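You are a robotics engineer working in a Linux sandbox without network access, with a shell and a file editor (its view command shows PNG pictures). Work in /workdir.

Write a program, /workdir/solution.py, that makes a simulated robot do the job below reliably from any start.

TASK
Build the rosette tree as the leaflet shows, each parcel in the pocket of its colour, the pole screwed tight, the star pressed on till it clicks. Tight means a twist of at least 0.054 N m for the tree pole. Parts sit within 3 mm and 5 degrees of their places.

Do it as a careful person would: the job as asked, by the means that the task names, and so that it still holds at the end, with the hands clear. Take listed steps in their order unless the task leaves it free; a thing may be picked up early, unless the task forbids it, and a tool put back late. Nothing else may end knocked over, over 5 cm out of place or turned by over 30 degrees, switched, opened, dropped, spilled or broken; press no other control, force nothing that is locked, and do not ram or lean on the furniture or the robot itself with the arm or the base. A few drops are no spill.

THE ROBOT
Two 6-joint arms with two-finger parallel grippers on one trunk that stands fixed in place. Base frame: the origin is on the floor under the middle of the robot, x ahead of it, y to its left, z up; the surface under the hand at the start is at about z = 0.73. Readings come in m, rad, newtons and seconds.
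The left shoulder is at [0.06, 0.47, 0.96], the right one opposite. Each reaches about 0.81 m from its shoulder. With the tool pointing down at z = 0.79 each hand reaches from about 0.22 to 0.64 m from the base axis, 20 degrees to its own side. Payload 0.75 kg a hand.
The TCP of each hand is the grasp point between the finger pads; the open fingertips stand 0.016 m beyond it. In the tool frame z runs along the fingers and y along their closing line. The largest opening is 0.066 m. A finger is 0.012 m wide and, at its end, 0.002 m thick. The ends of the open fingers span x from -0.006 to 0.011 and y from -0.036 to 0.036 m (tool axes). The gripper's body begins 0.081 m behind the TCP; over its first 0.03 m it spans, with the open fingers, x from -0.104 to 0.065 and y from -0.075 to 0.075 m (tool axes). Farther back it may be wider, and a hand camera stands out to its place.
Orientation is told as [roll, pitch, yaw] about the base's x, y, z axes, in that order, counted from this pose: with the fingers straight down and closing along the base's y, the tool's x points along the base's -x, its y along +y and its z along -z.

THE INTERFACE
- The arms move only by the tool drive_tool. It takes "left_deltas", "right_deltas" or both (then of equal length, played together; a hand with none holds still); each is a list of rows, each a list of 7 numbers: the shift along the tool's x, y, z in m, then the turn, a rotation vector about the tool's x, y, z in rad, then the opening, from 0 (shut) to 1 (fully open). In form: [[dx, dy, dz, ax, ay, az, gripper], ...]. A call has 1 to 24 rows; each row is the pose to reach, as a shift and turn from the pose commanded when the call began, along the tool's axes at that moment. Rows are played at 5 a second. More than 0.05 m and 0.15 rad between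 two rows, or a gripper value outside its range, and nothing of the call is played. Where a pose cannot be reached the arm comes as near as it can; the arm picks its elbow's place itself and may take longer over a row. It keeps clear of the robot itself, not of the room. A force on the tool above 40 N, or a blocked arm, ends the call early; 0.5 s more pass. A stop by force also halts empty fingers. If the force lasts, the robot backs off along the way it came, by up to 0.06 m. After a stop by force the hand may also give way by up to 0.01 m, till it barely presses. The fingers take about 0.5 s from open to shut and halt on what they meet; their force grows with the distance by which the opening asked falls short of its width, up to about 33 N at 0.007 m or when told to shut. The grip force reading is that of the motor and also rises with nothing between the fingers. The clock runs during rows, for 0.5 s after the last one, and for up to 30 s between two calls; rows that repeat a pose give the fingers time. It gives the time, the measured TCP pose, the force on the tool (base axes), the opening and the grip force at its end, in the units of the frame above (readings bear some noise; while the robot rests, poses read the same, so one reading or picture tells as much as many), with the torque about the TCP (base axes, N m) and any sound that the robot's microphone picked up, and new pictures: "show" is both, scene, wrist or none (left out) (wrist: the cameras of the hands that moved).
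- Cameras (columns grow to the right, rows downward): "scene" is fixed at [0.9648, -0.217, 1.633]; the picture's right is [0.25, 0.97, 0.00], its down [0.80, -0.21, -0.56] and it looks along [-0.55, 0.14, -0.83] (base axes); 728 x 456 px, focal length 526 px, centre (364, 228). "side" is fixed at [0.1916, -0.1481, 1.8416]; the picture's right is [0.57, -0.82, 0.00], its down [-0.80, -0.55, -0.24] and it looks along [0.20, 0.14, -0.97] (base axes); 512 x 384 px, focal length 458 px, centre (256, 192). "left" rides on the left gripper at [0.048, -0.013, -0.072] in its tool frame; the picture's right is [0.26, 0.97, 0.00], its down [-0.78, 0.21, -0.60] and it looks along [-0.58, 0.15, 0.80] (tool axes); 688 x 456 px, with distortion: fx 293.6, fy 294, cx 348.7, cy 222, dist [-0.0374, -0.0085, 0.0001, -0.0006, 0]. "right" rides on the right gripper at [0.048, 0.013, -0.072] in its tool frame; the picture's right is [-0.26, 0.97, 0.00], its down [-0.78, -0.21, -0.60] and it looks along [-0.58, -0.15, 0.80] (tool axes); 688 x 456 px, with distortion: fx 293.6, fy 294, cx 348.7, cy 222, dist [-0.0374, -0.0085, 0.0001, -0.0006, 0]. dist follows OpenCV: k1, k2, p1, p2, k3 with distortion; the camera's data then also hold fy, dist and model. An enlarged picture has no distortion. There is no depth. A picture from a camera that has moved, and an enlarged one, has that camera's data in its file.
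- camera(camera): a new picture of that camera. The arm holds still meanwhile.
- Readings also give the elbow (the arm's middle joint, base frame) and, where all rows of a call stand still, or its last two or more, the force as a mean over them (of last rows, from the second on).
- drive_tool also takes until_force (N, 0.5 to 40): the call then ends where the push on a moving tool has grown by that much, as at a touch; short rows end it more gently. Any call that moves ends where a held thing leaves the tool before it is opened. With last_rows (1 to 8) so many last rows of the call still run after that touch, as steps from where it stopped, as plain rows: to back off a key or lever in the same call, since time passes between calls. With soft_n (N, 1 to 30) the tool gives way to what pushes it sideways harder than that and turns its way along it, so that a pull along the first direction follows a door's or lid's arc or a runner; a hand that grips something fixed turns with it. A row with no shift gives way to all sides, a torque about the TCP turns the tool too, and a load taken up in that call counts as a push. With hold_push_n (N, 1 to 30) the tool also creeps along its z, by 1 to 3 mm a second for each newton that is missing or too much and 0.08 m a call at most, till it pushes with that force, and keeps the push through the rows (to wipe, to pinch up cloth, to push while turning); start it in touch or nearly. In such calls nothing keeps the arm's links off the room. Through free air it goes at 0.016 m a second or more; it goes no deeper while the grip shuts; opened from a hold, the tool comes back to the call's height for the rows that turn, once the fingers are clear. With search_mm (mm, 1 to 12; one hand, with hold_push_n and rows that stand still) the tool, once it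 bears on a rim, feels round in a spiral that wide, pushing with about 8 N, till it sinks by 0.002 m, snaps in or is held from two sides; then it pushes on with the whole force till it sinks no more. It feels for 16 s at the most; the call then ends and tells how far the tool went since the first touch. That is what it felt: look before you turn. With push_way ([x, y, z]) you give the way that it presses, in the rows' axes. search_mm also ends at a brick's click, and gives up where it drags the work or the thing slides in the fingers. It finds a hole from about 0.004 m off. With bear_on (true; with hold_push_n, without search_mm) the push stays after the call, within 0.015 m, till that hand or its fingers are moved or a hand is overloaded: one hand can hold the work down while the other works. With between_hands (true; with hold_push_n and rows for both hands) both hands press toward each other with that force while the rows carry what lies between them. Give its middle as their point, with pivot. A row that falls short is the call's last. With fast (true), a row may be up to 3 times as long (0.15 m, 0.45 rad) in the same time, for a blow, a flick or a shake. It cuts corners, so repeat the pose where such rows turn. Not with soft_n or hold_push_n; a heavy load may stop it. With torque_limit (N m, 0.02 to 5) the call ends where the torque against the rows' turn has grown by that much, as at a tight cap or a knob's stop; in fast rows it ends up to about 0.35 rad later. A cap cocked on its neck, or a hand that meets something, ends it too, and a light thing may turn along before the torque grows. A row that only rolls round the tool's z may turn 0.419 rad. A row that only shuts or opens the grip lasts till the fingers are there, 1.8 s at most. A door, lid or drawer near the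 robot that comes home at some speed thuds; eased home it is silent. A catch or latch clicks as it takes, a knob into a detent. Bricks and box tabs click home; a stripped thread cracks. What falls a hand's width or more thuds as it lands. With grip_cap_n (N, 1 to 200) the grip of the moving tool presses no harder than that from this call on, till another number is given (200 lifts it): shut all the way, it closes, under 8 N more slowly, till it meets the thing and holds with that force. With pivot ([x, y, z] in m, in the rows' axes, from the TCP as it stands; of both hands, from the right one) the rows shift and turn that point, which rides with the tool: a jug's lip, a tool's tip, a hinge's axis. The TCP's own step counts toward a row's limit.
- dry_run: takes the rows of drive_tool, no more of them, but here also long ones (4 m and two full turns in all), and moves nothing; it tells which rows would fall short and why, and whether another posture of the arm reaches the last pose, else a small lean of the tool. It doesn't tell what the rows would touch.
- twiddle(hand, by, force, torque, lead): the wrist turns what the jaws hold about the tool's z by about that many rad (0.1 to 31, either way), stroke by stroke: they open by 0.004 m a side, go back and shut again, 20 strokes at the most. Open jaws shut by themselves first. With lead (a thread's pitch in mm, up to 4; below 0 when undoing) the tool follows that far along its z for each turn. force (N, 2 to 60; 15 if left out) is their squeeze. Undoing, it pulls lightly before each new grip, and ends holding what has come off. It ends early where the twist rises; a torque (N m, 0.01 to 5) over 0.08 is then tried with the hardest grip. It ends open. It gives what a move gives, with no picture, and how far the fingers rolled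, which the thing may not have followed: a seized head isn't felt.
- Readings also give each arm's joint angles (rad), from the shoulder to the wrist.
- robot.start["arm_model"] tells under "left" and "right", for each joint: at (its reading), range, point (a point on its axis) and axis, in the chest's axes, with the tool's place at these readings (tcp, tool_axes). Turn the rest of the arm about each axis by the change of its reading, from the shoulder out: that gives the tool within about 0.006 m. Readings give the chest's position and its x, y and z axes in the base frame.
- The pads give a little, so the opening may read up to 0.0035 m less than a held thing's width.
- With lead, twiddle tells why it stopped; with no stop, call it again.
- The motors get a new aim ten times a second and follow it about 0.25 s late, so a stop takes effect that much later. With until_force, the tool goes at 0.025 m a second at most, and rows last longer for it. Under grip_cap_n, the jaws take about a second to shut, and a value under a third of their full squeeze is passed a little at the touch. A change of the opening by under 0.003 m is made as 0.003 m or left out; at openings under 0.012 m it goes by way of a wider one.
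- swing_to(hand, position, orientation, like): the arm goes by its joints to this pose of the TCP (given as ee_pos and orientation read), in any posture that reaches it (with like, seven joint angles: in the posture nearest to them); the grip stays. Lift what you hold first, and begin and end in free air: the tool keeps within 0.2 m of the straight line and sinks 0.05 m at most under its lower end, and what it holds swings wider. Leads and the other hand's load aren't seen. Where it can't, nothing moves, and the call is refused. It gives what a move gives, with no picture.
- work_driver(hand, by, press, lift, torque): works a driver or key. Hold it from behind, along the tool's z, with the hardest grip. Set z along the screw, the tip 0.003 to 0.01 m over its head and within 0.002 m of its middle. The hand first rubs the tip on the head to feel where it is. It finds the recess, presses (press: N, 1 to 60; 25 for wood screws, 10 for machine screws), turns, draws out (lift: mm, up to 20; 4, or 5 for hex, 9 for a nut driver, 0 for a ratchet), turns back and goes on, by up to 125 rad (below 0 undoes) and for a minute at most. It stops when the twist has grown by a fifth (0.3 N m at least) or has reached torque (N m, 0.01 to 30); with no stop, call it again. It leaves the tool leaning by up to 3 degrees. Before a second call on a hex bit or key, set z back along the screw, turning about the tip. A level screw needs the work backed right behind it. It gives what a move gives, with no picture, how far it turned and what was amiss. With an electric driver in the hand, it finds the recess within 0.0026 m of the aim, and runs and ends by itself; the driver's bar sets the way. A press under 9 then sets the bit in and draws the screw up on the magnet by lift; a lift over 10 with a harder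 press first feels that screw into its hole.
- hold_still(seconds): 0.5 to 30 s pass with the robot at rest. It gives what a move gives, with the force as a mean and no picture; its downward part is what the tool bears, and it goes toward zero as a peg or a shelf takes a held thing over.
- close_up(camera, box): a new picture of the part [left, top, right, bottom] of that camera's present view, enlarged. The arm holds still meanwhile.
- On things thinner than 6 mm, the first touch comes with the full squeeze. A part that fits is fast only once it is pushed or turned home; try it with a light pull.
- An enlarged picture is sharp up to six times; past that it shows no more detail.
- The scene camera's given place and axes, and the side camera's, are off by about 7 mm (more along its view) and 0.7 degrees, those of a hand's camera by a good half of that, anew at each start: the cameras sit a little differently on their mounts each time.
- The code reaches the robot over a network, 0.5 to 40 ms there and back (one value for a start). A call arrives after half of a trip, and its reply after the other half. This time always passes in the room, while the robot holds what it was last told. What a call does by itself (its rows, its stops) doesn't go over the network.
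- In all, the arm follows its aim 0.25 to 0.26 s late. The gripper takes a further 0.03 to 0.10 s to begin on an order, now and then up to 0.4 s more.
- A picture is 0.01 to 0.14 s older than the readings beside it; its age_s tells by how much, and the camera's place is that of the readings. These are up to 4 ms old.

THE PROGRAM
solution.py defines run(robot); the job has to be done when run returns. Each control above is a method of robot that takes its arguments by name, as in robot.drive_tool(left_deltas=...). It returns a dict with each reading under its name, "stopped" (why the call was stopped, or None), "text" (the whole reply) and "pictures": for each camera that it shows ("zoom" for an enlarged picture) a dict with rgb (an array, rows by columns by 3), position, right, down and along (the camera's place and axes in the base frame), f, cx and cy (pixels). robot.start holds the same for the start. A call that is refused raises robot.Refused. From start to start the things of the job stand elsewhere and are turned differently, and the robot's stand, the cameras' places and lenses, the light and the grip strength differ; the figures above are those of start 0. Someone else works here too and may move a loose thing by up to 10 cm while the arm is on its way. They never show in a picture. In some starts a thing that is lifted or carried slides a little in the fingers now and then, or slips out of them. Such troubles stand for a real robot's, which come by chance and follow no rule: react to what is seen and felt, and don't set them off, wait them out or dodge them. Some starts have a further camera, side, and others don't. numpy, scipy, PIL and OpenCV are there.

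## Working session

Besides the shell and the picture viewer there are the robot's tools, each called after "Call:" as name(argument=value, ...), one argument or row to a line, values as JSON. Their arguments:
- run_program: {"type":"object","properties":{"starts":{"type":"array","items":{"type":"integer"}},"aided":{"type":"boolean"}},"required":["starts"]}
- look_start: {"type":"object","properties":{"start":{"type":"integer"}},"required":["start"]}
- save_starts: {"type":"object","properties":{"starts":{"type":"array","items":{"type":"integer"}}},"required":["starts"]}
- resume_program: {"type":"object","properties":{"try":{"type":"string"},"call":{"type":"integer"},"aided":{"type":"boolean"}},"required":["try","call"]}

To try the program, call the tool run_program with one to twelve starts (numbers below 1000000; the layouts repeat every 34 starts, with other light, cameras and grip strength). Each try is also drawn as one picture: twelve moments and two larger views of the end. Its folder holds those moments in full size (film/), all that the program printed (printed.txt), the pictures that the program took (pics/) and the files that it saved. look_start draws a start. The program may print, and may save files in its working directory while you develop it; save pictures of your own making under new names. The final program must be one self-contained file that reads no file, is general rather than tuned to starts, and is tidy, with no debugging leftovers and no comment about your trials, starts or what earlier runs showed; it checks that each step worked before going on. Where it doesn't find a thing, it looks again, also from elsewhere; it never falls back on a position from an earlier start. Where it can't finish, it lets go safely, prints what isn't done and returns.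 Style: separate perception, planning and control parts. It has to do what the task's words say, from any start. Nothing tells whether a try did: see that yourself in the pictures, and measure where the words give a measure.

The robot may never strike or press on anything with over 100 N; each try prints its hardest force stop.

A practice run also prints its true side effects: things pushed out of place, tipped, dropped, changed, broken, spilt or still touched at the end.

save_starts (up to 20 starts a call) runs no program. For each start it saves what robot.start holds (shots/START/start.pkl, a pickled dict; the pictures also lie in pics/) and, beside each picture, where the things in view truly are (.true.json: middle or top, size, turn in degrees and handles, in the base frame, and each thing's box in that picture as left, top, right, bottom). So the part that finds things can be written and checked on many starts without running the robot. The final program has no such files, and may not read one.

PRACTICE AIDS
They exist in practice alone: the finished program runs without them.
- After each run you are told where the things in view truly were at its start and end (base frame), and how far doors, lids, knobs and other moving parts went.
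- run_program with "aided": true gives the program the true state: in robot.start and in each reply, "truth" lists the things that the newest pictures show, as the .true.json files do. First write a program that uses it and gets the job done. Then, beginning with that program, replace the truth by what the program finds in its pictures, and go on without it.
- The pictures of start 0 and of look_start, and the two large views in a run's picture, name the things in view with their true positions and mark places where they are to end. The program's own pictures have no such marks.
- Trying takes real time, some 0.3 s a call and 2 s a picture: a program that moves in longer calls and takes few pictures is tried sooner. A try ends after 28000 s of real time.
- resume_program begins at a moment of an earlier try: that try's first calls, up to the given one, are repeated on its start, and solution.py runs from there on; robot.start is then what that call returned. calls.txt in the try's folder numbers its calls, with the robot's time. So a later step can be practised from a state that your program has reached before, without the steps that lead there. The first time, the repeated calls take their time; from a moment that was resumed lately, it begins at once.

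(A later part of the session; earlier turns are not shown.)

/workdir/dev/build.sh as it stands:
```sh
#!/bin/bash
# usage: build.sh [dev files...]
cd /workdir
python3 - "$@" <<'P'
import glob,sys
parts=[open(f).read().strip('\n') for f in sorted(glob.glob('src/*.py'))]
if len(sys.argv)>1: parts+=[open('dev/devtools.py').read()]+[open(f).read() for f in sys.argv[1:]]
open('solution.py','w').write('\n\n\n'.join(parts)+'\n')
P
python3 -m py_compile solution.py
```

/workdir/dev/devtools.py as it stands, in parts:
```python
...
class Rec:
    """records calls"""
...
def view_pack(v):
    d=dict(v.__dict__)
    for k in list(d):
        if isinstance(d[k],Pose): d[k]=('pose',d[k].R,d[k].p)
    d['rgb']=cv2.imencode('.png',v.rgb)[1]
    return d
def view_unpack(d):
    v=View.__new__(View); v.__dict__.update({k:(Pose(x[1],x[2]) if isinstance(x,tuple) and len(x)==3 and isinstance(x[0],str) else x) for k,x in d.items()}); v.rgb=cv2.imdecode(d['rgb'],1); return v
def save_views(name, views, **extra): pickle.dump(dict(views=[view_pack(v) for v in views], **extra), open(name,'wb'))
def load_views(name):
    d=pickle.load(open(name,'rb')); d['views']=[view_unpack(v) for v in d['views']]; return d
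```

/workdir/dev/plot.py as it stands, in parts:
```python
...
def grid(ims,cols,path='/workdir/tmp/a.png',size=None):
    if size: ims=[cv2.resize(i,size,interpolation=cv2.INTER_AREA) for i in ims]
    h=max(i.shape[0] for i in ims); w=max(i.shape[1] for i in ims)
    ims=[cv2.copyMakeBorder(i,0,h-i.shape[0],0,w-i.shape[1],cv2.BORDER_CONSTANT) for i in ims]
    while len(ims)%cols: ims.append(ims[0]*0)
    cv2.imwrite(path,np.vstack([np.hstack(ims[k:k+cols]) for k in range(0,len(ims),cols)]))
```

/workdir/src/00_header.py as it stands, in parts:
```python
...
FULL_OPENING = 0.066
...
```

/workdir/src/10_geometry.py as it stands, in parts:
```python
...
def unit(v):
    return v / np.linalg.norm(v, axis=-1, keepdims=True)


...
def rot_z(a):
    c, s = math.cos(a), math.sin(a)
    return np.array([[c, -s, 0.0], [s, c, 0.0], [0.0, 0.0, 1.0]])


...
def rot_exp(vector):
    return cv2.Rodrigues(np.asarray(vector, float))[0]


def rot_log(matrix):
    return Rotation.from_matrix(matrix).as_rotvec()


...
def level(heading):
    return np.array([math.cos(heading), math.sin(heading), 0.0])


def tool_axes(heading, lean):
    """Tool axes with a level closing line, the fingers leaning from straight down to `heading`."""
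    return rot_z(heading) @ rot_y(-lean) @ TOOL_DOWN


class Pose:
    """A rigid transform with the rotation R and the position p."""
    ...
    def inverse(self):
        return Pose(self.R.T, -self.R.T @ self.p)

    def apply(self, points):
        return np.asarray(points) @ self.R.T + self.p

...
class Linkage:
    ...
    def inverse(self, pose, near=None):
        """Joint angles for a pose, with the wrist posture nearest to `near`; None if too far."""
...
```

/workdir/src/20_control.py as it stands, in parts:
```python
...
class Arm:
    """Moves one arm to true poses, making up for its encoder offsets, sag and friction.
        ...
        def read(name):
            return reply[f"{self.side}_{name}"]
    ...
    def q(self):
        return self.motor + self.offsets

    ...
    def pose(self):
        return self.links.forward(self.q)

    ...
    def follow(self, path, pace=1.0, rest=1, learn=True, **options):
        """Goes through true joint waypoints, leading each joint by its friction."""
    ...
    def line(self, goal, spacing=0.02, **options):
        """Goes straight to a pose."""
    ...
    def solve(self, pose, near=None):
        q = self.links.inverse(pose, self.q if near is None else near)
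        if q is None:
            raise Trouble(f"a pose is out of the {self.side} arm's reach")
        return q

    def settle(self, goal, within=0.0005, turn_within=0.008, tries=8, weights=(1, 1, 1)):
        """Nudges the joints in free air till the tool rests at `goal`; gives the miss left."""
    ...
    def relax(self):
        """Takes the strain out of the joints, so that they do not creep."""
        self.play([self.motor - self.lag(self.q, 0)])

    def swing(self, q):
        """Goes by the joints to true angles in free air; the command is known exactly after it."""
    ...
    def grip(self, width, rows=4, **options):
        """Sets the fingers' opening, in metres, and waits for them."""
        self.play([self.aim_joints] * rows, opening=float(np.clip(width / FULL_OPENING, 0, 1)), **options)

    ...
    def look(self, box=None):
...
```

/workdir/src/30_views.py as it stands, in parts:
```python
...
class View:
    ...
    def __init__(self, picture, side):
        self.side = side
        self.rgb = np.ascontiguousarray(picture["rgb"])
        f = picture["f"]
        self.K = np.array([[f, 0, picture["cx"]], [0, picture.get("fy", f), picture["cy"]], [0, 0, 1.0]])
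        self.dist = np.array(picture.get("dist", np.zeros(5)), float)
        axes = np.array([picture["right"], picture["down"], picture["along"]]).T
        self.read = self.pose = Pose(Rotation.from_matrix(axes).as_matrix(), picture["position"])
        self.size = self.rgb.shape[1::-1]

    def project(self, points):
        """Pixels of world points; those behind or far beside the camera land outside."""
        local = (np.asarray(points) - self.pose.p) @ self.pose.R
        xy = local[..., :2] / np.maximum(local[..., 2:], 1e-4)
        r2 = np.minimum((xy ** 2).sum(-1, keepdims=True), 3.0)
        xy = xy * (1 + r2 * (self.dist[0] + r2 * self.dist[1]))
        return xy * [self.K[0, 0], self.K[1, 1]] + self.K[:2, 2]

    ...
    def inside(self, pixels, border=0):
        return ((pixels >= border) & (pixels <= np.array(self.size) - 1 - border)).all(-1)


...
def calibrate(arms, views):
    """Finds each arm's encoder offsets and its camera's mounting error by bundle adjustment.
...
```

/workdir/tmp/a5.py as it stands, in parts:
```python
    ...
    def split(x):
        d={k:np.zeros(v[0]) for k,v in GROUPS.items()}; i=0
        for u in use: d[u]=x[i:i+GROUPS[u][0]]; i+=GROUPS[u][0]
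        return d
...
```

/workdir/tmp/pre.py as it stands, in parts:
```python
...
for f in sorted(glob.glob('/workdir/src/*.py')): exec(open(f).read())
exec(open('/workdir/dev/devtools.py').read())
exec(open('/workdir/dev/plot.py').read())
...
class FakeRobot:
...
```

```bash
cd /workdir && cat > tmp/t3.py <<'E'
exec(open('tmp/pre.py').read())
d=load_views('runs/006_start5/cal.pkl'); arms={s:Arm(FakeRobot(5),s) for s in('left','right')}
calibrate(arms,d['views'])
print({s:np.r_[a.offsets,a.lens_error.p,rot_log(a.lens_error.R)].round(5).tolist() for s,a in arms.items()})
E
python3 tmp/t3.py > tmp/cal5.txt; cat tmp/cal5.txt
cat > dev/x5.py <<E
CAL5=$(cat tmp/cal5.txt)
E
cat >> dev/x5.py <<'E'
def arms5(robot):
    A={s:Arm(robot,s) for s in('left','right')}
    for s,a in A.items():
        c=np.array(CAL5[s]); a.offsets=c[:6]; a.lens_error=Pose(rot_exp(c[9:]),c[6:9]); a.opening=min(1,a.width/FULL_OPENING)
    return A['left'],A['right']
def park(a):
    s=1 if a.side=='left' else -1
    return a.solve(Pose(tool_axes(0,0.3),[0.25,0.5*s,1.1]),np.zeros(6))
SHOTS=[];NAMES=[]
def zoom_at(a,X,half,name=None):
    v=a.last if hasattr(a,'last') else a.look()
    a.last=v; v=copy.copy(v); v.pose=a.pose@v.tool.inverse()@v.pose
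    c=v.project(np.array(X)); d=np.linalg.norm(np.array(X)-v.pose.p); h=min(228,max(38,half/d*294))
    b=np.array([c[0]-1.5*h,c[1]-h,c[0]+1.5*h,c[1]+h]); b[[0,2]]+=max(0,-b[0])-max(0,b[2]-688); b[[1,3]]+=max(0,-b[1])-max(0,b[3]-456)
    z=a.look(b); z.other=[x.pose for x in ARMS]; z.other=[(p.R,p.p) for p in z.other]; SHOTS.append(z); NAMES.append(name); return z
import copy
def at(X,heading,lean,G=(0.0035,0,0.008)):
    R=tool_axes(heading,lean); return Pose(R,np.array(X)-R@np.array(G))
def rep(a,n): print(n,'res',((a.motor-a.aim_joints)*1e3).round(0),'q',a.q.round(2),'w',a.width,'F',a.force,a.reply[a.side+'_grasp_force'],[l for l in a.reply['text'].split('\n') if 'reach' in l or 'sound' in l.lower() or 'hear' in l])
def done(): save_views('shots.pkl',SHOTS,names=NAMES)
E
cat > dev/e6.py <<'E'
def run(robot):
    global ARMS
    robot=Rec(robot); l,r=ARMS=arms5(robot)
    l.swing(park(l)); r.swing(park(r))
    def dry(p,R):
        step=r.aim.inverse()@Pose(R,p)
        t=robot.dry_run(right_deltas=[[*step.p.tolist(),*rot_log(step.R).tolist(),1.0]])['text']; return t[:200]
    r.swing(r.solve(Pose(tool_axes(np.pi/2,0),[0.35,-0.1,0.80])))
    print(dry([0.1,-0.1,0.80],tool_axes(np.pi/2,0)))
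    r.swing(r.solve(Pose(tool_axes(np.pi/2,0),[0.35,-0.1,0.95])))
    r.swing(r.solve(Pose(tool_axes(np.pi/2,0),[0.12,-0.1,0.95])))
    print(dry([0.12,-0.1,0.75],tool_axes(np.pi/2,0)))
    r.swing(r.solve(Pose(tool_axes(0.5,1.0),[0.45,-0.25,0.95])))
    l.swing(l.solve(Pose(tool_axes(-1.0,0.7),[0.37,0.10,0.87])))
    P=np.array([0.5565,-0.169,0.86]); h=0.55; lean=1.4
    r.opening=0.5
    r.follow([r.solve(at(P-0.05*level(h),h,lean))]); rep(r,'pre')
    zoom_at(r,P,0.05,'pole_pre')
    r.line(at(P,h,lean)); print(r.settle(at(P,h,lean))); rep(r,'at')
    zoom_at(r,P,0.03,'pole_at')
    r.grip(0,rows=8,grip_cap_n=15); rep(r,'gripped')
    zoom_at(r,P,0.03,'pole_grip')
    r.line(at(P+[0,0,0.045],h,lean),pace=0.3); rep(r,'lifted')
    zoom_at(r,P+[0,0,0.045],0.03,'pole_lift')
    zoom_at(l,P+[0,0,-0.06],0.03,'pole_lift_l')
    H=np.array([0.4734,-0.0634,0.758]); T=H+[0,0,0.118+0.02]
    r.line(at([P[0],P[1],0.93],h,lean)); r.line(at([H[0],H[1],0.93],0.75,lean)); r.line(at(T,0.75,lean)); print(r.settle(at(T,0.75,lean))); rep(r,'over')
    r.relax()
    zoom_at(l,H+[0,0,0.02],0.02,'over_l'); zoom_at(l,H+[0,0,0.13],0.14,'over_l_wide'); zoom_at(r,H+[0,0,0.02],0.02,'over_r'); SHOTS.append(r.look()); NAMES.append('wide_r')
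    done()
E
dev/build.sh dev/x5.py dev/e6.py
```

```text
{'left': [-0.02107, 0.00244, 0.00072, 0.01541, -0.03959, -0.01833, 0.00445, 0.00176, 0.00222, 0.00509, -0.00204, 0.0], 'right': [-0.0071, 0.00862, -0.00505, -0.02361, 0.0393, 0.04427, -2e-05, -0.00039, 0.00252, 0.00727, -0.0055, 0.0]}
```

Call:
run_program(
  starts=[5],
)

```text
start 5: the program ran to its end; ended at 36 s after 38 calls; force stops 0; side effects: tr pole is still touched; picture: runs/008_start5/film.png
truly, at the start (base frame, m): red toy parcel middle [0.36, -0.136, 0.751], turned 157.0 degrees; blue toy parcel middle [0.276, 0.049, 0.751], turned -32.0 degrees; red toy parcel middle [0.569, -0.052, 0.751], turned -116.0 degrees; blue toy parcel middle [0.545, -0.234, 0.751], turned 135.0 degrees; tree trunk middle [0.567, 0.004, 0.764], turned -104.0 degrees; giant green rosette middle [0.532, 0.202, 0.751], turned -90.0 degrees; red spacer bead middle [0.443, 0.367, 0.735], turned 123.0 degrees; huge cream rosette middle [0.571, -0.416, 0.749], turned -99.0 degrees; red spacer bead middle [0.367, 0.095, 0.744], turned 81.0 degrees; large green rosette middle [0.442, -0.217, 0.75], turned -90.0 degrees; red spacer bead middle [0.251, 0.173, 0.744], turned -5.0 degrees; medium cream rosette middle [0.442, 0.09, 0.75], turned -90.0 degrees; red spacer bead middle [0.256, -0.035, 0.744], turned -129.0 degrees; small green rosette middle [0.395, -0.4, 0.75], turned 68.0 degrees; red spacer bead middle [0.302, -0.008, 0.744], turned -50.0 degrees; little cream rosette middle [0.328, 0.219, 0.749], turned 49.0 degrees
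truly, at the end (base frame, m): red toy parcel middle [0.36, -0.136, 0.751], turned 157.0 degrees; blue toy parcel middle [0.276, 0.049, 0.751], turned -32.0 degrees; red toy parcel middle [0.569, -0.052, 0.751], turned -116.0 degrees; blue toy parcel middle [0.545, -0.234, 0.751], turned 135.0 degrees; tree trunk middle [0.567, 0.004, 0.764], turned -104.0 degrees; giant green rosette middle [0.532, 0.202, 0.751], turned -90.0 degrees; red spacer bead middle [0.443, 0.367, 0.735], turned 123.0 degrees; huge cream rosette middle [0.571, -0.416, 0.749], turned -99.0 degrees; red spacer bead middle [0.367, 0.095, 0.744], turned 81.0 degrees; large green rosette middle [0.442, -0.217, 0.75], turned -90.0 degrees; red spacer bead middle [0.251, 0.173, 0.744], turned -5.0 degrees; medium cream rosette middle [0.442, 0.09, 0.75], turned -90.0 degrees; red spacer bead middle [0.256, -0.035, 0.744], turned -129.0 degrees; small green rosette middle [0.395, -0.4, 0.75], turned 68.0 degrees; red spacer bead middle [0.302, -0.008, 0.744], turned -50.0 degrees; little cream rosette middle [0.328, 0.219, 0.749], turned 49.0 degrees
right hand would fall short: row 1 (row 1: the arm would meet the robot's body; short by 0.136 m and 0.017 rad; no clear posture reaches the last pose from here)
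right hand would fall short: row 1 (row 1: the arm would meet the robot's body; short by 0.104 m and 0.017 rad; no clear posture reaches the last pose from here)
pre res [-5.  3. 14.  0.  7. -4.] q [ 0.54  0.58  2.19 -0.01 -1.02  0.  ] w 0.033 F [-7.  -5.4  7.5] 0.1 []
0.0004867549833461581
at res [ 3.  6. 11.  6.  7. -2.] q [ 0.54  0.66  1.98 -0.01 -0.89  0.  ] w 0.033 F [-9.3 -5.1  8.1] 0.0 []
gripped res [ 3.  8.  9.  2.  2. -1.] q [ 0.54  0.66  1.97 -0.01 -0.9   0.  ] w 0.0089 F [-6.6 -2.4  6.9] 16.5 []
lifted res [ 1. 45. -2. -1. -4.  1.] q [ 0.54  0.53  1.99 -0.01 -0.79  0.01] w 0.0089 F [ 9.5  6.6 -9.5] 16.4 []
0.001494286073161206
over res [-1.  6. 11. -2. 10. -1.] q [ 0.79  0.55  2.    0.05 -0.81 -0.03] w 0.0089 F [-6.7 -8.5  6.1] 16.2 []
```

```bash
cd /workdir && cat > tmp/show.py <<'E'
exec(open('tmp/pre.py').read())
# usage: show.py run cols scale [names...]
run=glob.glob(f'runs/{int(sys.argv[1]):03d}_*')[0]; cols=int(sys.argv[2]); sc=float(sys.argv[3])
d=load_views(run+'/shots.pkl'); ims=[]
for n,v in zip(d['names'],d['views']):
    if len(sys.argv)>4 and not any(n==a or (a.endswith('*') and n.startswith(a[:-1])) for a in sys.argv[4:]): continue
    im=cv2.resize(np.ascontiguousarray(v.rgb[::-1,::-1,::-1]),None,fx=sc,fy=sc,interpolation=cv2.INTER_AREA); cv2.putText(im,str(n),(4,14),0,0.5,(0,255,255)); ims.append(im)
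grid(ims,cols)
E
python3 tmp/show.py 8 3 0.7
```

```text
(no output)
```

View /workdir/tmp/a.png

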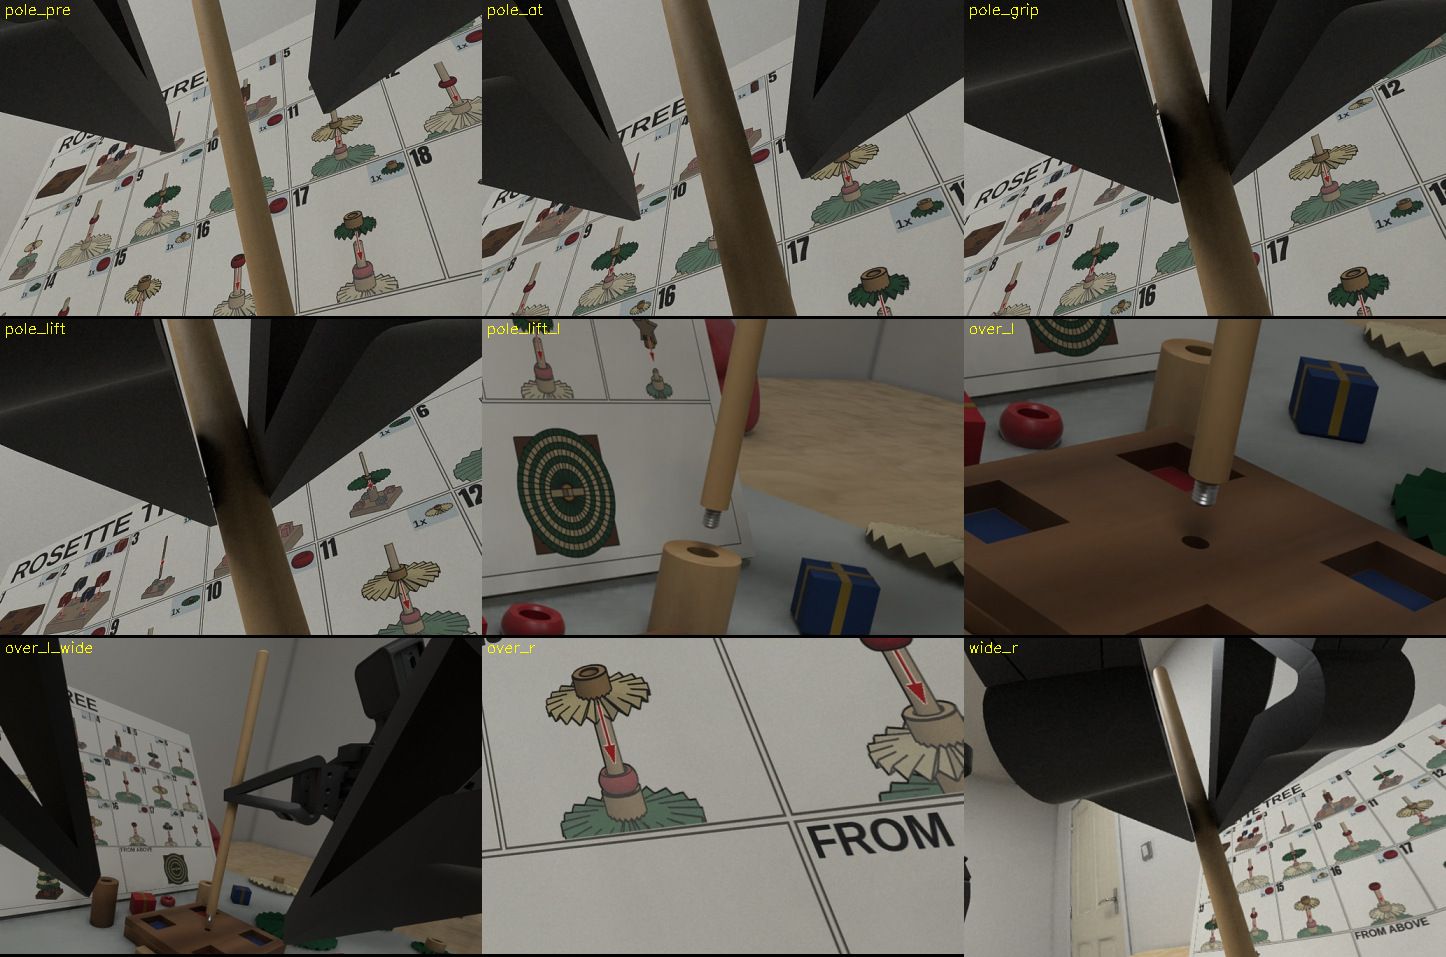

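```bash
cd /workdir && cat > src/15_shapes.py <<'E'
# =============================================================================================
# The shapes of the parts and of the hand
# =============================================================================================

class Solid:
    """A surface of quadrilaterals that knows which of its edges a camera sees.

    Each loft is a stack of closed rings, listed so that the outside is on the right when one
    walks along the rings' own way (counter-clockwise) with the next ring overhead. It comes with
    one material per band; bands whose material is None only hide other things.
    """

    def __init__(self, *lofts):
        quads, materials, edges, sides = [], [], [], []
        for rings, bands in lofts:
            count, first = rings.shape[1], len(quads)
            for k, j in itertools.product(range(len(bands)), range(count)):
                here, after = first + k * count + j, (j + 1) % count
                quads.append([rings[k, j], rings[k, after], rings[k + 1, after], rings[k + 1, j]])
                materials.append(bands[k])
                edges.append([rings[k, after], rings[k + 1, after]])
                sides.append([here, here - j + after])
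                if k:
                    edges.append([rings[k, j], rings[k, after]])
                    sides.append([here, here - count])
        self.quads, self.materials = np.array(quads), np.array(materials, object)
        normals = np.cross(self.quads[:, 2] - self.quads[:, 0], self.quads[:, 3] - self.quads[:, 1])
        self.areas, self.normals = np.linalg.norm(normals, axis=1) / 2, unit(normals)
        drawn = np.array([m is not None for m in materials])[np.array(sides)].all(1)
        self.edges, self.sides = np.array(edges)[drawn], np.array(sides)[drawn]
        self.sharp = (self.normals[self.sides[:, 0]] * self.normals[self.sides[:, 1]]).sum(1) < 0.8

    def facing(self, eye):
        return ((eye - self.quads[:, 0]) * self.normals).sum(1) > 0

    def hides(self, points, eye):
        """Which points lie behind this solid, seen from `eye`."""
        front = self.facing(eye)
        quads, normals, rays = self.quads[front] - eye, self.normals[front], points - eye
        walls = np.cross(np.roll(quads, -1, axis=1), quads)
        within = (rays @ walls.reshape(-1, 3).T).reshape(len(points), -1, 4).min(2) >= -1e-14
        return (within & (rays @ normals.T < (quads[:, 0] * normals).sum(1) - 1.5e-4)).any(1)

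    def outline(self, eye, spacing):
        """Points and directions along the creases and contours that are seen from `eye`."""
        front = self.facing(eye)[self.sides].sum(1)
        edges = self.edges[(front == 1) | (self.sharp & (front == 2))]
        spans = edges[:, 1] - edges[:, 0]
        ends = np.cumsum(np.linalg.norm(spans, axis=1))
        places = np.arange(spacing / 2, ends[-1], spacing)
        which = np.searchsorted(ends, places)
        along = unit(spans[which])
        points = edges[which, 1] - along * (ends[which] - places)[:, None]
        seen = ~self.hides(points, eye)
        return points[seen], along[seen]


def ring(xy, z):
    return np.c_[xy, np.full(len(xy), z)]


def lathe(profile, bands, count=24):
    """A loft round the z axis through (radius, height) points in millimetres, from the foot up."""
    angles = np.arange(count) * 2 * np.pi / count
    circle = np.c_[np.cos(angles), np.sin(angles)] * 2 / (1 + math.cos(np.pi / count))
    return np.array([ring(r * circle, z) for r, z in profile]) / 1000, bands


def prism(polygon, profile, bands, centre=(0, 0)):
    """A loft of a polygon through (scale, height) points, in millimetres."""
    return np.array([ring(scale * np.array(polygon) + centre, z) for scale, z in profile]) / 1000, bands


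SQUARE = [(0.5, -0.5), (0.5, 0.5), (-0.5, 0.5), (-0.5, -0.5)]
BORE = [(6.5, 0), (5.55, -0.95)]
POCKETS = [("blue", -1, -1), ("red", -1, 1), ("red", 1, -1), ("blue", 1, 1)]
POCKET_SPACING, POCKET_DEPTH = 0.0365, 0.008
POLE_LENGTH, STUD_LENGTH = 0.227, 0.006

# Each part's frame lies in the middle of its top; the star's at the mouth of its socket.
BEAD = Solid(lathe([(8.8, -10), (10.1, -8.5), (10.8, -6.7), (11, -5), (10.8, -3.3), (10.1, -1.5), (8.8, 0)]
                   + BORE + [(5.55, -9)], ["red"] * 7 + ["bore"] * 2))
TRUNK = Solid(lathe([(0, -50), (13, -50), (13, -0.2), (12.8, 0)] + BORE + [(5.55, -49)], ["brown"] * 4 + ["bore"] * 2))
CUP = Solid(lathe([(0, -32), (14, -32), (14, 0), (6.3, 0), (6.3, -20)], ["wood"] * 3 + ["bore"]))
POLE = Solid(lathe([(0, -233), (3, -233), (3, -227), (5, -227), (5, -1.8), (3.2, 0), (0, 0)],
                   ["steel"] * 2 + ["wood"] * 4))
BASE = Solid(prism(SQUARE, [(122, -8), (122, 0), (121, 0)], ["brown"] * 2),
             lathe([(8, 0), (3.65, 0), (3.65, -8)], ["brown", "bore"]),
             *[prism(SQUARE, [(45, 0), (27.4, 0), (27.4, -8), (0, -8)], ["brown", "brown", colour],
                     1000 * POCKET_SPACING * np.array([x, y])) for colour, x, y in POCKETS])


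def parcel_solid(colour):
    return Solid(prism(SQUARE, [(0, -24), (26, -24), (26, 0), (0, 0)], [colour] * 3))


def rosette_solid(colour, diameter):
    return Solid(lathe([(diameter / 2, -19), (11, -11), (11, 0)] + BORE + [(5.55, -14)],
                       [None, "wood", "wood", "bore", "bore"]))


def star_solid():
    angles = np.pi / 2 + np.arange(10) * np.pi / 5
    points = np.c_[np.cos(angles), np.sin(angles)] * np.tile([25, 12.3], 5)[:, None]
    rings, bands = prism(points, [(0, -4), (1, -4), (1, 4), (0, 4)], ["glitter"] * 3, (0, 27))
    socket = lathe([(5.3, 10), (5.3, 1), (6.3, 0), (9.7, 0), (9.7, 16), (0, 16)], ["bore"] * 2 + ["gold"] * 3)
    return Solid((rings[..., [2, 0, 1]], bands), socket)


STAR = star_solid()


def finger_lofts(width):
    """Both fingers at an opening, in the tool's frame."""
    sections = [(-72, -20, 20, 7.5, 29), (-52, -29, 28, 6.8, 28), (-34, -22.5, 17, 5.0, 25), (16.3, -1.6, 8.3, 0, 1.6)]
    rings = np.array([ring([(x1, y0), (x1, y1), (x0, y1), (x0, y0)], z) for z, x0, x1, y0, y1 in sections])
    rings = np.r_[rings, rings[-1:] * 0 + rings[-1].mean(0)] / 1000 + [0, width / 2, 0]
    return [(side, [None, None, "black", "black"]) for side in (rings, rings[:, ::-1] * [1, -1, 1])]
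E
cat > src/35_fit.py <<'E'
# =============================================================================================
# Perception: fitting a shape's edges to pictures
# =============================================================================================

def sample(image, pixels):
    pixels = pixels.astype(np.float32)
    return cv2.remap(image, pixels[..., 0], pixels[..., 1], cv2.INTER_LINEAR, borderMode=cv2.BORDER_REPLICATE)


class Edges:
    """A solid's outline in one view: pixels, their normals, and how they follow a change of pose."""

    def __init__(self, solid, pose, view, spacing, screens):
        eye = view.pose.p
        points, along = solid.outline(pose.inverse().apply(eye), spacing)
        points, along = pose.apply(points), along @ pose.R.T
        pixels = view.project(points)
        seen = view.inside(pixels, 4)
        for screen, place in screens:
            back = place.inverse()
            seen &= ~screen.hides(back.apply(points), back.apply(eye))
        points, along, self.pixels = points[seen], along[seen], pixels[seen]
        slope = (view.project(points[:, None] + 1e-5 * np.eye(3)) - self.pixels[:, None]) / 1e-5
        self.by_pose = np.concatenate([slope, np.cross((points - pose.p)[:, :, None], slope, axis=1)], 1)
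        tangent = np.einsum("ni,nij->nj", along, slope)
        self.normals = unit(tangent[:, ::-1] * [1, -1] + 1e-9)
        self.scale = view.K[0, 0] / np.linalg.norm(points - eye, axis=1)
        self.weights = np.minimum(np.linalg.norm(tangent, axis=1) / self.scale, 1)
        self.view = view

    def profiles(self, reach, count=15):
        """The strength of the picture's edges at offsets, in pixels, across the outline."""
        step = max(0.5, reach * np.median(self.scale) / count)
        image = self.view.blurred(0.8 * step)
        offsets = np.arange(-count - 1, count + 2) * step
        colours = sample(image, self.pixels[:, None] + offsets[:, None] * self.normals[:, None])
        change = colours[:, 2:] - colours[:, :-2]
        change = np.linalg.norm(change + 1.5 * (change - change.mean(2, keepdims=True)), axis=2)
        return offsets[1:-1], change, colours.mean(2)[:, 1:-1] + 25

    def find(self, reach):
        """For each point the offset of the likeliest edge, and its weight."""
        offsets, change, brightness = self.profiles(reach)
        strength = change / brightness
        strength = strength / (strength + 0.25)
        peak = (change[:, 1:-1] >= change[:, :-2]) & (change[:, 1:-1] > change[:, 2:])
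        score = (strength ** 2 * np.exp(-2 * (offsets / offsets[-1]) ** 2))[:, 1:-1] * peak
        rows, best = np.arange(len(score)), score.argmax(1) + 1
        a, b, c = (change[rows, best + k] for k in (-1, 0, 1))
        fine = np.clip(0.5 * (c - a) / np.maximum(2 * b - a - c, 1e-6), -0.5, 0.5)
        return offsets[best] + fine * (offsets[1] - offsets[0]), strength[rows, best] * peak.any(1)

    def evidence(self, changes, grain):
        """How well the outline lies on edges after each of many small changes of pose."""
        step = max(1.0, grain * np.median(self.scale))
        image = self.view.blurred(0.7 * step)
        pixels = self.pixels + np.einsum("ki,nij->knj", changes, self.by_pose)
        one, other = (sample(image, pixels + side * step * self.normals) for side in (-1, 1))
        change = one - other
        change = np.linalg.norm(change + 1.5 * (change - change.mean(2, keepdims=True)), axis=2)
        strength = change / ((one + other).mean(2) / 2 + 25)
        return (strength / (strength + 0.5) * self.view.inside(pixels)) @ self.weights


class Fit:
    """A solid's pose as found in some views; `support` is the share of its outline that is there."""

    def __init__(self, solid, views, pose, spread, spacing=0.001, screens=()):
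        """`spread` is how far the pose may be from the guess: shifts and turns in base axes."""
        self.solid, self.views, self.spacing = solid, views, spacing
        self.guess = self.pose = pose
        self.prior = np.diag(np.array(spread, float) ** -2) if np.ndim(spread) == 1 else spread
        self.screens = [[*screens, *view.screens] for view in views]
        self.support = self.score = 0.0

    def edges(self):
        found = [Edges(self.solid, self.pose, v, self.spacing, s) for v, s in zip(self.views, self.screens)]
        return [edges for edges in found if len(edges.pixels)]

    def move(self, change):
        self.pose = Pose(rot_exp(change[3:]) @ self.pose.R, self.pose.p + change[:3])

    def search(self, radius, grain, axes=np.eye(3)[:2]):
        """Tries all shifts within a radius along two axes."""
        steps = np.arange(-int(radius / grain), int(radius / grain) + 1) * grain
        shifts = np.array([s for s in itertools.product(steps, steps) if math.hypot(*s) <= radius]) @ axes
        changes, edges = np.c_[shifts, 0 * shifts], self.edges()
        if edges:
            scores = sum(e.evidence(changes, grain) for e in edges) / sum(e.weights.sum() for e in edges)
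            self.move(changes[scores.argmax()])
            self.score, self.guess = scores.max(), self.pose
        return self

    def refine(self, reaches=(0.002, 0.0012, 0.0007, 0.0005)):
        for reach in reaches:
            edges = self.edges()
            if not edges:
                break
            found = [e.find(reach) for e in edges]
            scale = np.concatenate([e.scale for e in edges])
            miss = np.concatenate([offsets for offsets, _ in found]) / scale
            strength = np.concatenate([strength for _, strength in found])
            share = np.concatenate([e.weights for e in edges])
            J = np.concatenate([np.einsum("nij,nj->ni", e.by_pose, e.normals) for e in edges]) / scale[:, None]
            drift = np.r_[self.pose.p - self.guess.p, rot_log(self.pose.R @ self.guess.R.T)]
            change, noise = np.zeros(6), np.hypot(0.0002, 1 / scale)
            for width in (0.6, 0.4, 0.3, 0.25):
                left = miss - J @ change
                weight = share * strength / noise ** 2 / (1 + (left / np.maximum(width * reach, 0.5 / scale)) ** 2) ** 2
                self.information = J.T @ (weight[:, None] * J) + self.prior
                change = np.linalg.solve(self.information, J.T @ (weight * miss) - self.prior @ drift)
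            self.move(change)
            there = (np.abs(miss - J @ change) < noise) & (strength > 0.25)
            self.support, self.length = there @ share / share.sum(), share.sum() * self.spacing
        return self
E
python3 - <<'E'
s=open('/workdir/src/30_views.py').read()
s=s.replace("""        self.size = self.rgb.shape[1::-1]
""","""        self.size = self.rgb.shape[1::-1]
        self.screens, self.cache = [], {}

    def blurred(self, sigma):
        level = max(-1, round(2 * math.log2(sigma)))
        if level not in self.cache:
            self.cache[level] = cv2.GaussianBlur(self.rgb.astype(np.float32), (0, 0), 2 ** (level / 2))
        return self.cache[level]
""")
open('/workdir/src/30_views.py','w').write(s)
s=open('/workdir/dev/devtools.py').read()
s=s.replace("d=dict(v.__dict__)\n","d={k:x for k,x in v.__dict__.items() if k not in('cache','screens')}\n")
s=s.replace("v.rgb=cv2.imdecode(d['rgb'],1); return v","v.rgb=cv2.imdecode(d['rgb'],1); v.cache={}; v.screens=[(Solid(*finger_lofts(v.width)),v.tool)] if hasattr(v,'width') else []; return v")
open('/workdir/dev/devtools.py','w').write(s)
E
cat >> tmp/pre.py <<'E'
def draw(fit,k=0,crop=True,size=460,col=(0,255,255),im=None):
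    v=fit.views[k]; e=Edges(fit.solid,fit.pose,v,fit.spacing,fit.screens[k]); im=np.ascontiguousarray(v.rgb[...,::-1])
    lo,hi=(np.maximum(e.pixels.min(0)-25,0).astype(int),np.minimum(e.pixels.max(0)+25,v.size).astype(int)) if crop and len(e.pixels) else (np.zeros(2,int),np.array(v.size))
    s=size/max(hi-lo); im=cv2.resize(im[lo[1]:hi[1],lo[0]:hi[0]],None,fx=s,fy=s,interpolation=cv2.INTER_CUBIC)
    for p in (e.pixels-lo+0.5)*s-0.5: cv2.circle(im,tuple((p*16).astype(int).tolist()),12,col,-1,cv2.LINE_AA,4)
    return np.ascontiguousarray(im[::-1,::-1])
def tell(n,f): 
    C=np.sqrt(np.diag(np.linalg.inv(f.information))) if hasattr(f,'information') else np.zeros(6)
    print(n,(f.pose.p*1e3).round(2),'tilt',np.degrees(f.pose.R[:2,2]).round(2),'sup %.2f sc %.2f'%(f.support,f.score),'sd',(C[:3]*1e3).round(2),np.degrees(C[3:]).round(1))
E
cat > tmp/t3.py <<'E'
exec(open('tmp/pre.py').read())
d=load_views('runs/006_start5/geo.pkl'); V=dict(zip(d['names'],d['views'])); ims=[]
S=[.01,.01,.004,.1,.1,.1]
def go(n,solid,vs,p,R=None,S=S,sp=0.001,r=0.008):
    t=time.time(); f=Fit(solid,[V[x] for x in vs],Pose(R,p),S,sp).search(r,0.0007).refine(); tell(n+' %.2fs'%(time.time()-t),f); return f
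ro=rosette_solid('green',107)
for vs in (['large'],['large2'],['large','large2']): f=go('large',ro,vs,[0.442,-0.217,0.762])
ims+=[draw(f,0),draw(f,1)]
for vs in (['bead'],['bead2'],['bead','bead2']): f=go('bead',BEAD,vs,[0.302,-0.008,0.749])
ims+=[draw(f,0),draw(f,1)]
f=go('trunk',TRUNK,['trunk'],[0.567,0.004,0.789]); ims+=[draw(f)]
f=go('base',BASE,['base','base2'],[0.475,-0.065,0.759],sp=0.002); ims+=[draw(f)]
f=go('cup',CUP,['cup','base','large2'],[0.556,-0.166,0.771]); ims+=[draw(f)]
u=np.array([0.9877,0.0187,-0.1552]); n=np.array([0.1563,-0.1127,0.9813]); n=unit(n-u*(n@u))
f=go('star',STAR,['star','star2','star3'],[0.2523,-0.1566,0.7521],np.c_[n,np.cross(u,n),u]); ims+=[draw(f,0),draw(f,1),draw(f,2)]; print(f.pose.R)
f=go('parcel',parcel_solid('blue'),['large2','cup_w'],[0.541,-0.238,0.762],rot_z(np.radians(135))); ims+=[draw(f,0)]
f=go('tiny',rosette_solid('green',50),['tiny'],[0.298,-0.357,0.759]); ims+=[draw(f,0)]
grid(ims,4,size=None)
im=cv2.imread('tmp/a.png'); cv2.imwrite('tmp/a.png',cv2.resize(im,None,fx=0.8,fy=0.8,interpolation=cv2.INTER_AREA))
E
python3 tmp/t3.py
```

```text
large 0.04s [ 438.13 -221.71  760.42] tilt [ 0.29 -0.25] sup 0.62 sc 0.65 sd [0.42 0.15 0.51] [0.5 0.6 2.4]
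large 0.03s [ 437.21 -221.88  760.87] tilt [-0.29 -0.47] sup 0.65 sc 0.52 sd [0.96 0.45 0.4 ] [0.5 0.4 4.3]
large 0.05s [ 437.91 -221.77  760.69] tilt [ 0.41 -0.64] sup 0.61 sc 0.58 sd [0.12 0.07 0.12] [0.4 0.4 2.4]
bead 0.05s [301.11 -10.57 748.84] tilt [-0.79 -0.61] sup 0.90 sc 0.64 sd [0.25 0.22 0.48] [0.8 0.8 2.5]
bead 0.04s [301.55 -10.26 750.94] tilt [-0.55 -0.75] sup 0.95 sc 0.63 sd [0.44 0.48 0.49] [0.6 0.6 2.8]
bead 0.06s [300.63 -10.98 749.79] tilt [-0.36 -0.75] sup 0.62 sc 0.57 sd [0.12 0.11 0.19] [0.6 0.6 2.5]
trunk 0.06s [567.55  -2.01 787.84] tilt [ 0.03 -0.34] sup 0.80 sc 0.57 sd [0.32 0.14 0.37] [0.1 0.2 1.9]
base 0.13s [472.98 -63.55 758.34] tilt [ 0.16 -0.1 ] sup 0.84 sc 0.52 sd [0.08 0.05 0.16] [0.1 0.1 0.1]
cup 0.09s [ 554.57 -166.14  772.22] tilt [ 0.2  -0.76] sup 0.51 sc 0.37 sd [0.12 0.06 0.11] [0.3 0.3 2.1]
star 0.16s [ 251.89 -156.76  752.06] tilt [56.6   0.99] sup 0.55 sc 0.51 sd [0.05 0.04 0.09] [0.2 0.1 0.1]
[[ 0.1556 -0.0006  0.9878]
 [-0.1133 -0.9934  0.0172]
 [ 0.9813 -0.1146 -0.1546]]
parcel 0.05s [ 542.89 -239.47  760.82] tilt [ 0.19 -0.32] sup 0.64 sc 0.50 sd [0.18 0.09 0.08] [0.3 0.3 0.3]
tiny 0.04s [ 296.75 -357.36  759.91] tilt [ 0.07 -0.28] sup 0.65 sc 0.63 sd [0.32 0.07 0.73] [0.8 1.  2.3]
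```

View /workdir/tmp/a.png

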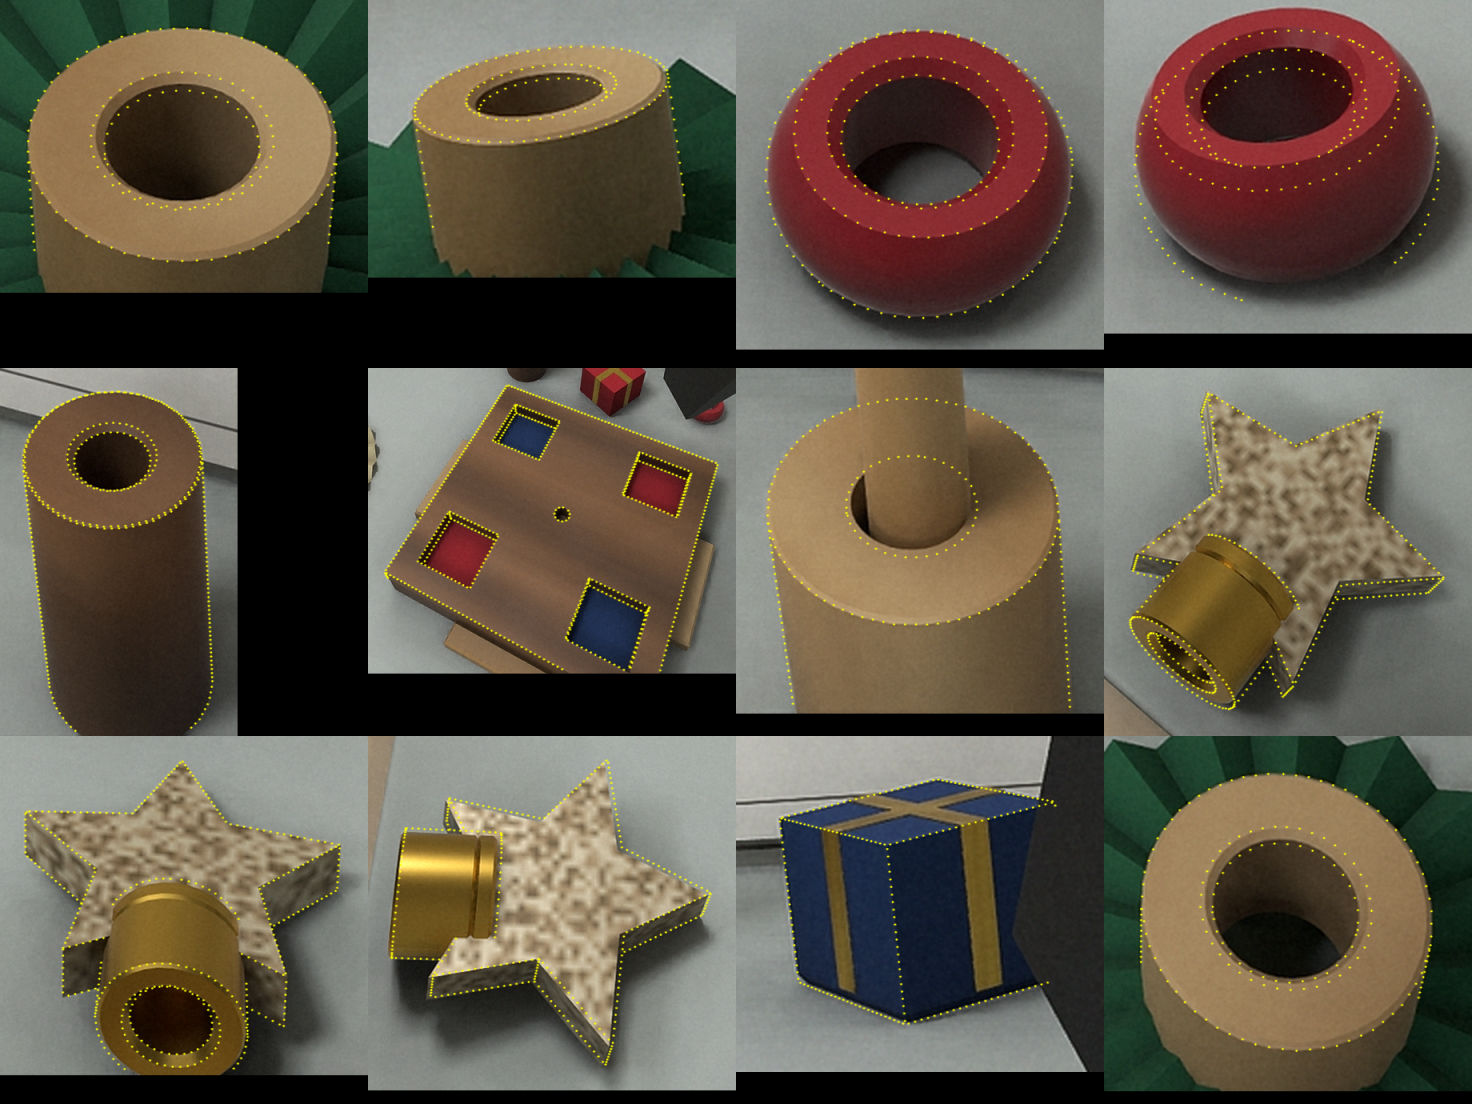

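```bash
cd /workdir && cat > tmp/t3.py <<'E'
exec(open('tmp/pre.py').read())
d=load_views('runs/008_start5/shots.pkl'); V=dict(zip(d['names'],d['views'])); ims=[]
S=[.01,.01,.004,.1,.1,.1]
def go(n,solid,vs,p,R=None,S=S,sp=0.001,r=0.008,axes=np.eye(3)[:2],sc=()):
    t=time.time(); f=Fit(solid,[V[x] for x in vs],Pose(R,p),S,sp,sc).search(r,0.0007,axes).refine(); tell(n+' %.2fs'%(time.time()-t),f); return f
b=go('base',BASE,['over_l','over_l_wide'],[0.473,-0.0635,0.7583],sp=0.002); ims+=[draw(b,0,False,700)]
T=V['wide_r'].tool; print(T.apply([0.0035,0,0.008]))
hand=[(Solid(*finger_lofts(0.009)),T)]
v=V['over_l']
f=go('pole',POLE,['over_l','over_l_wide','wide_r'],[0.473,-0.0635,1.011],r=0.004,sc=hand); ims+=[draw(f,0,True,700),draw(f,1,True,700),draw(f,2,True,700)]
print(f.pose.apply([0,0,-0.233]))
grid(ims,4)
E
python3 tmp/t3.py
```

```text
base 0.14s [474.45 -68.95 757.72] tilt [ 0.17 -0.18] sup 0.70 sc 0.43 sd [0.38 0.49 0.27] [0.1 0.1 0.1]
[ 0.4722 -0.0625  0.8944]
pole 0.07s [ 472.53  -61.37 1010.83] tilt [0.38 0.44] sup 0.86 sc 0.41 sd [0.11 0.11 0.18] [0.1 0.1 5.4]
[ 0.471  -0.0632  0.7778]
```

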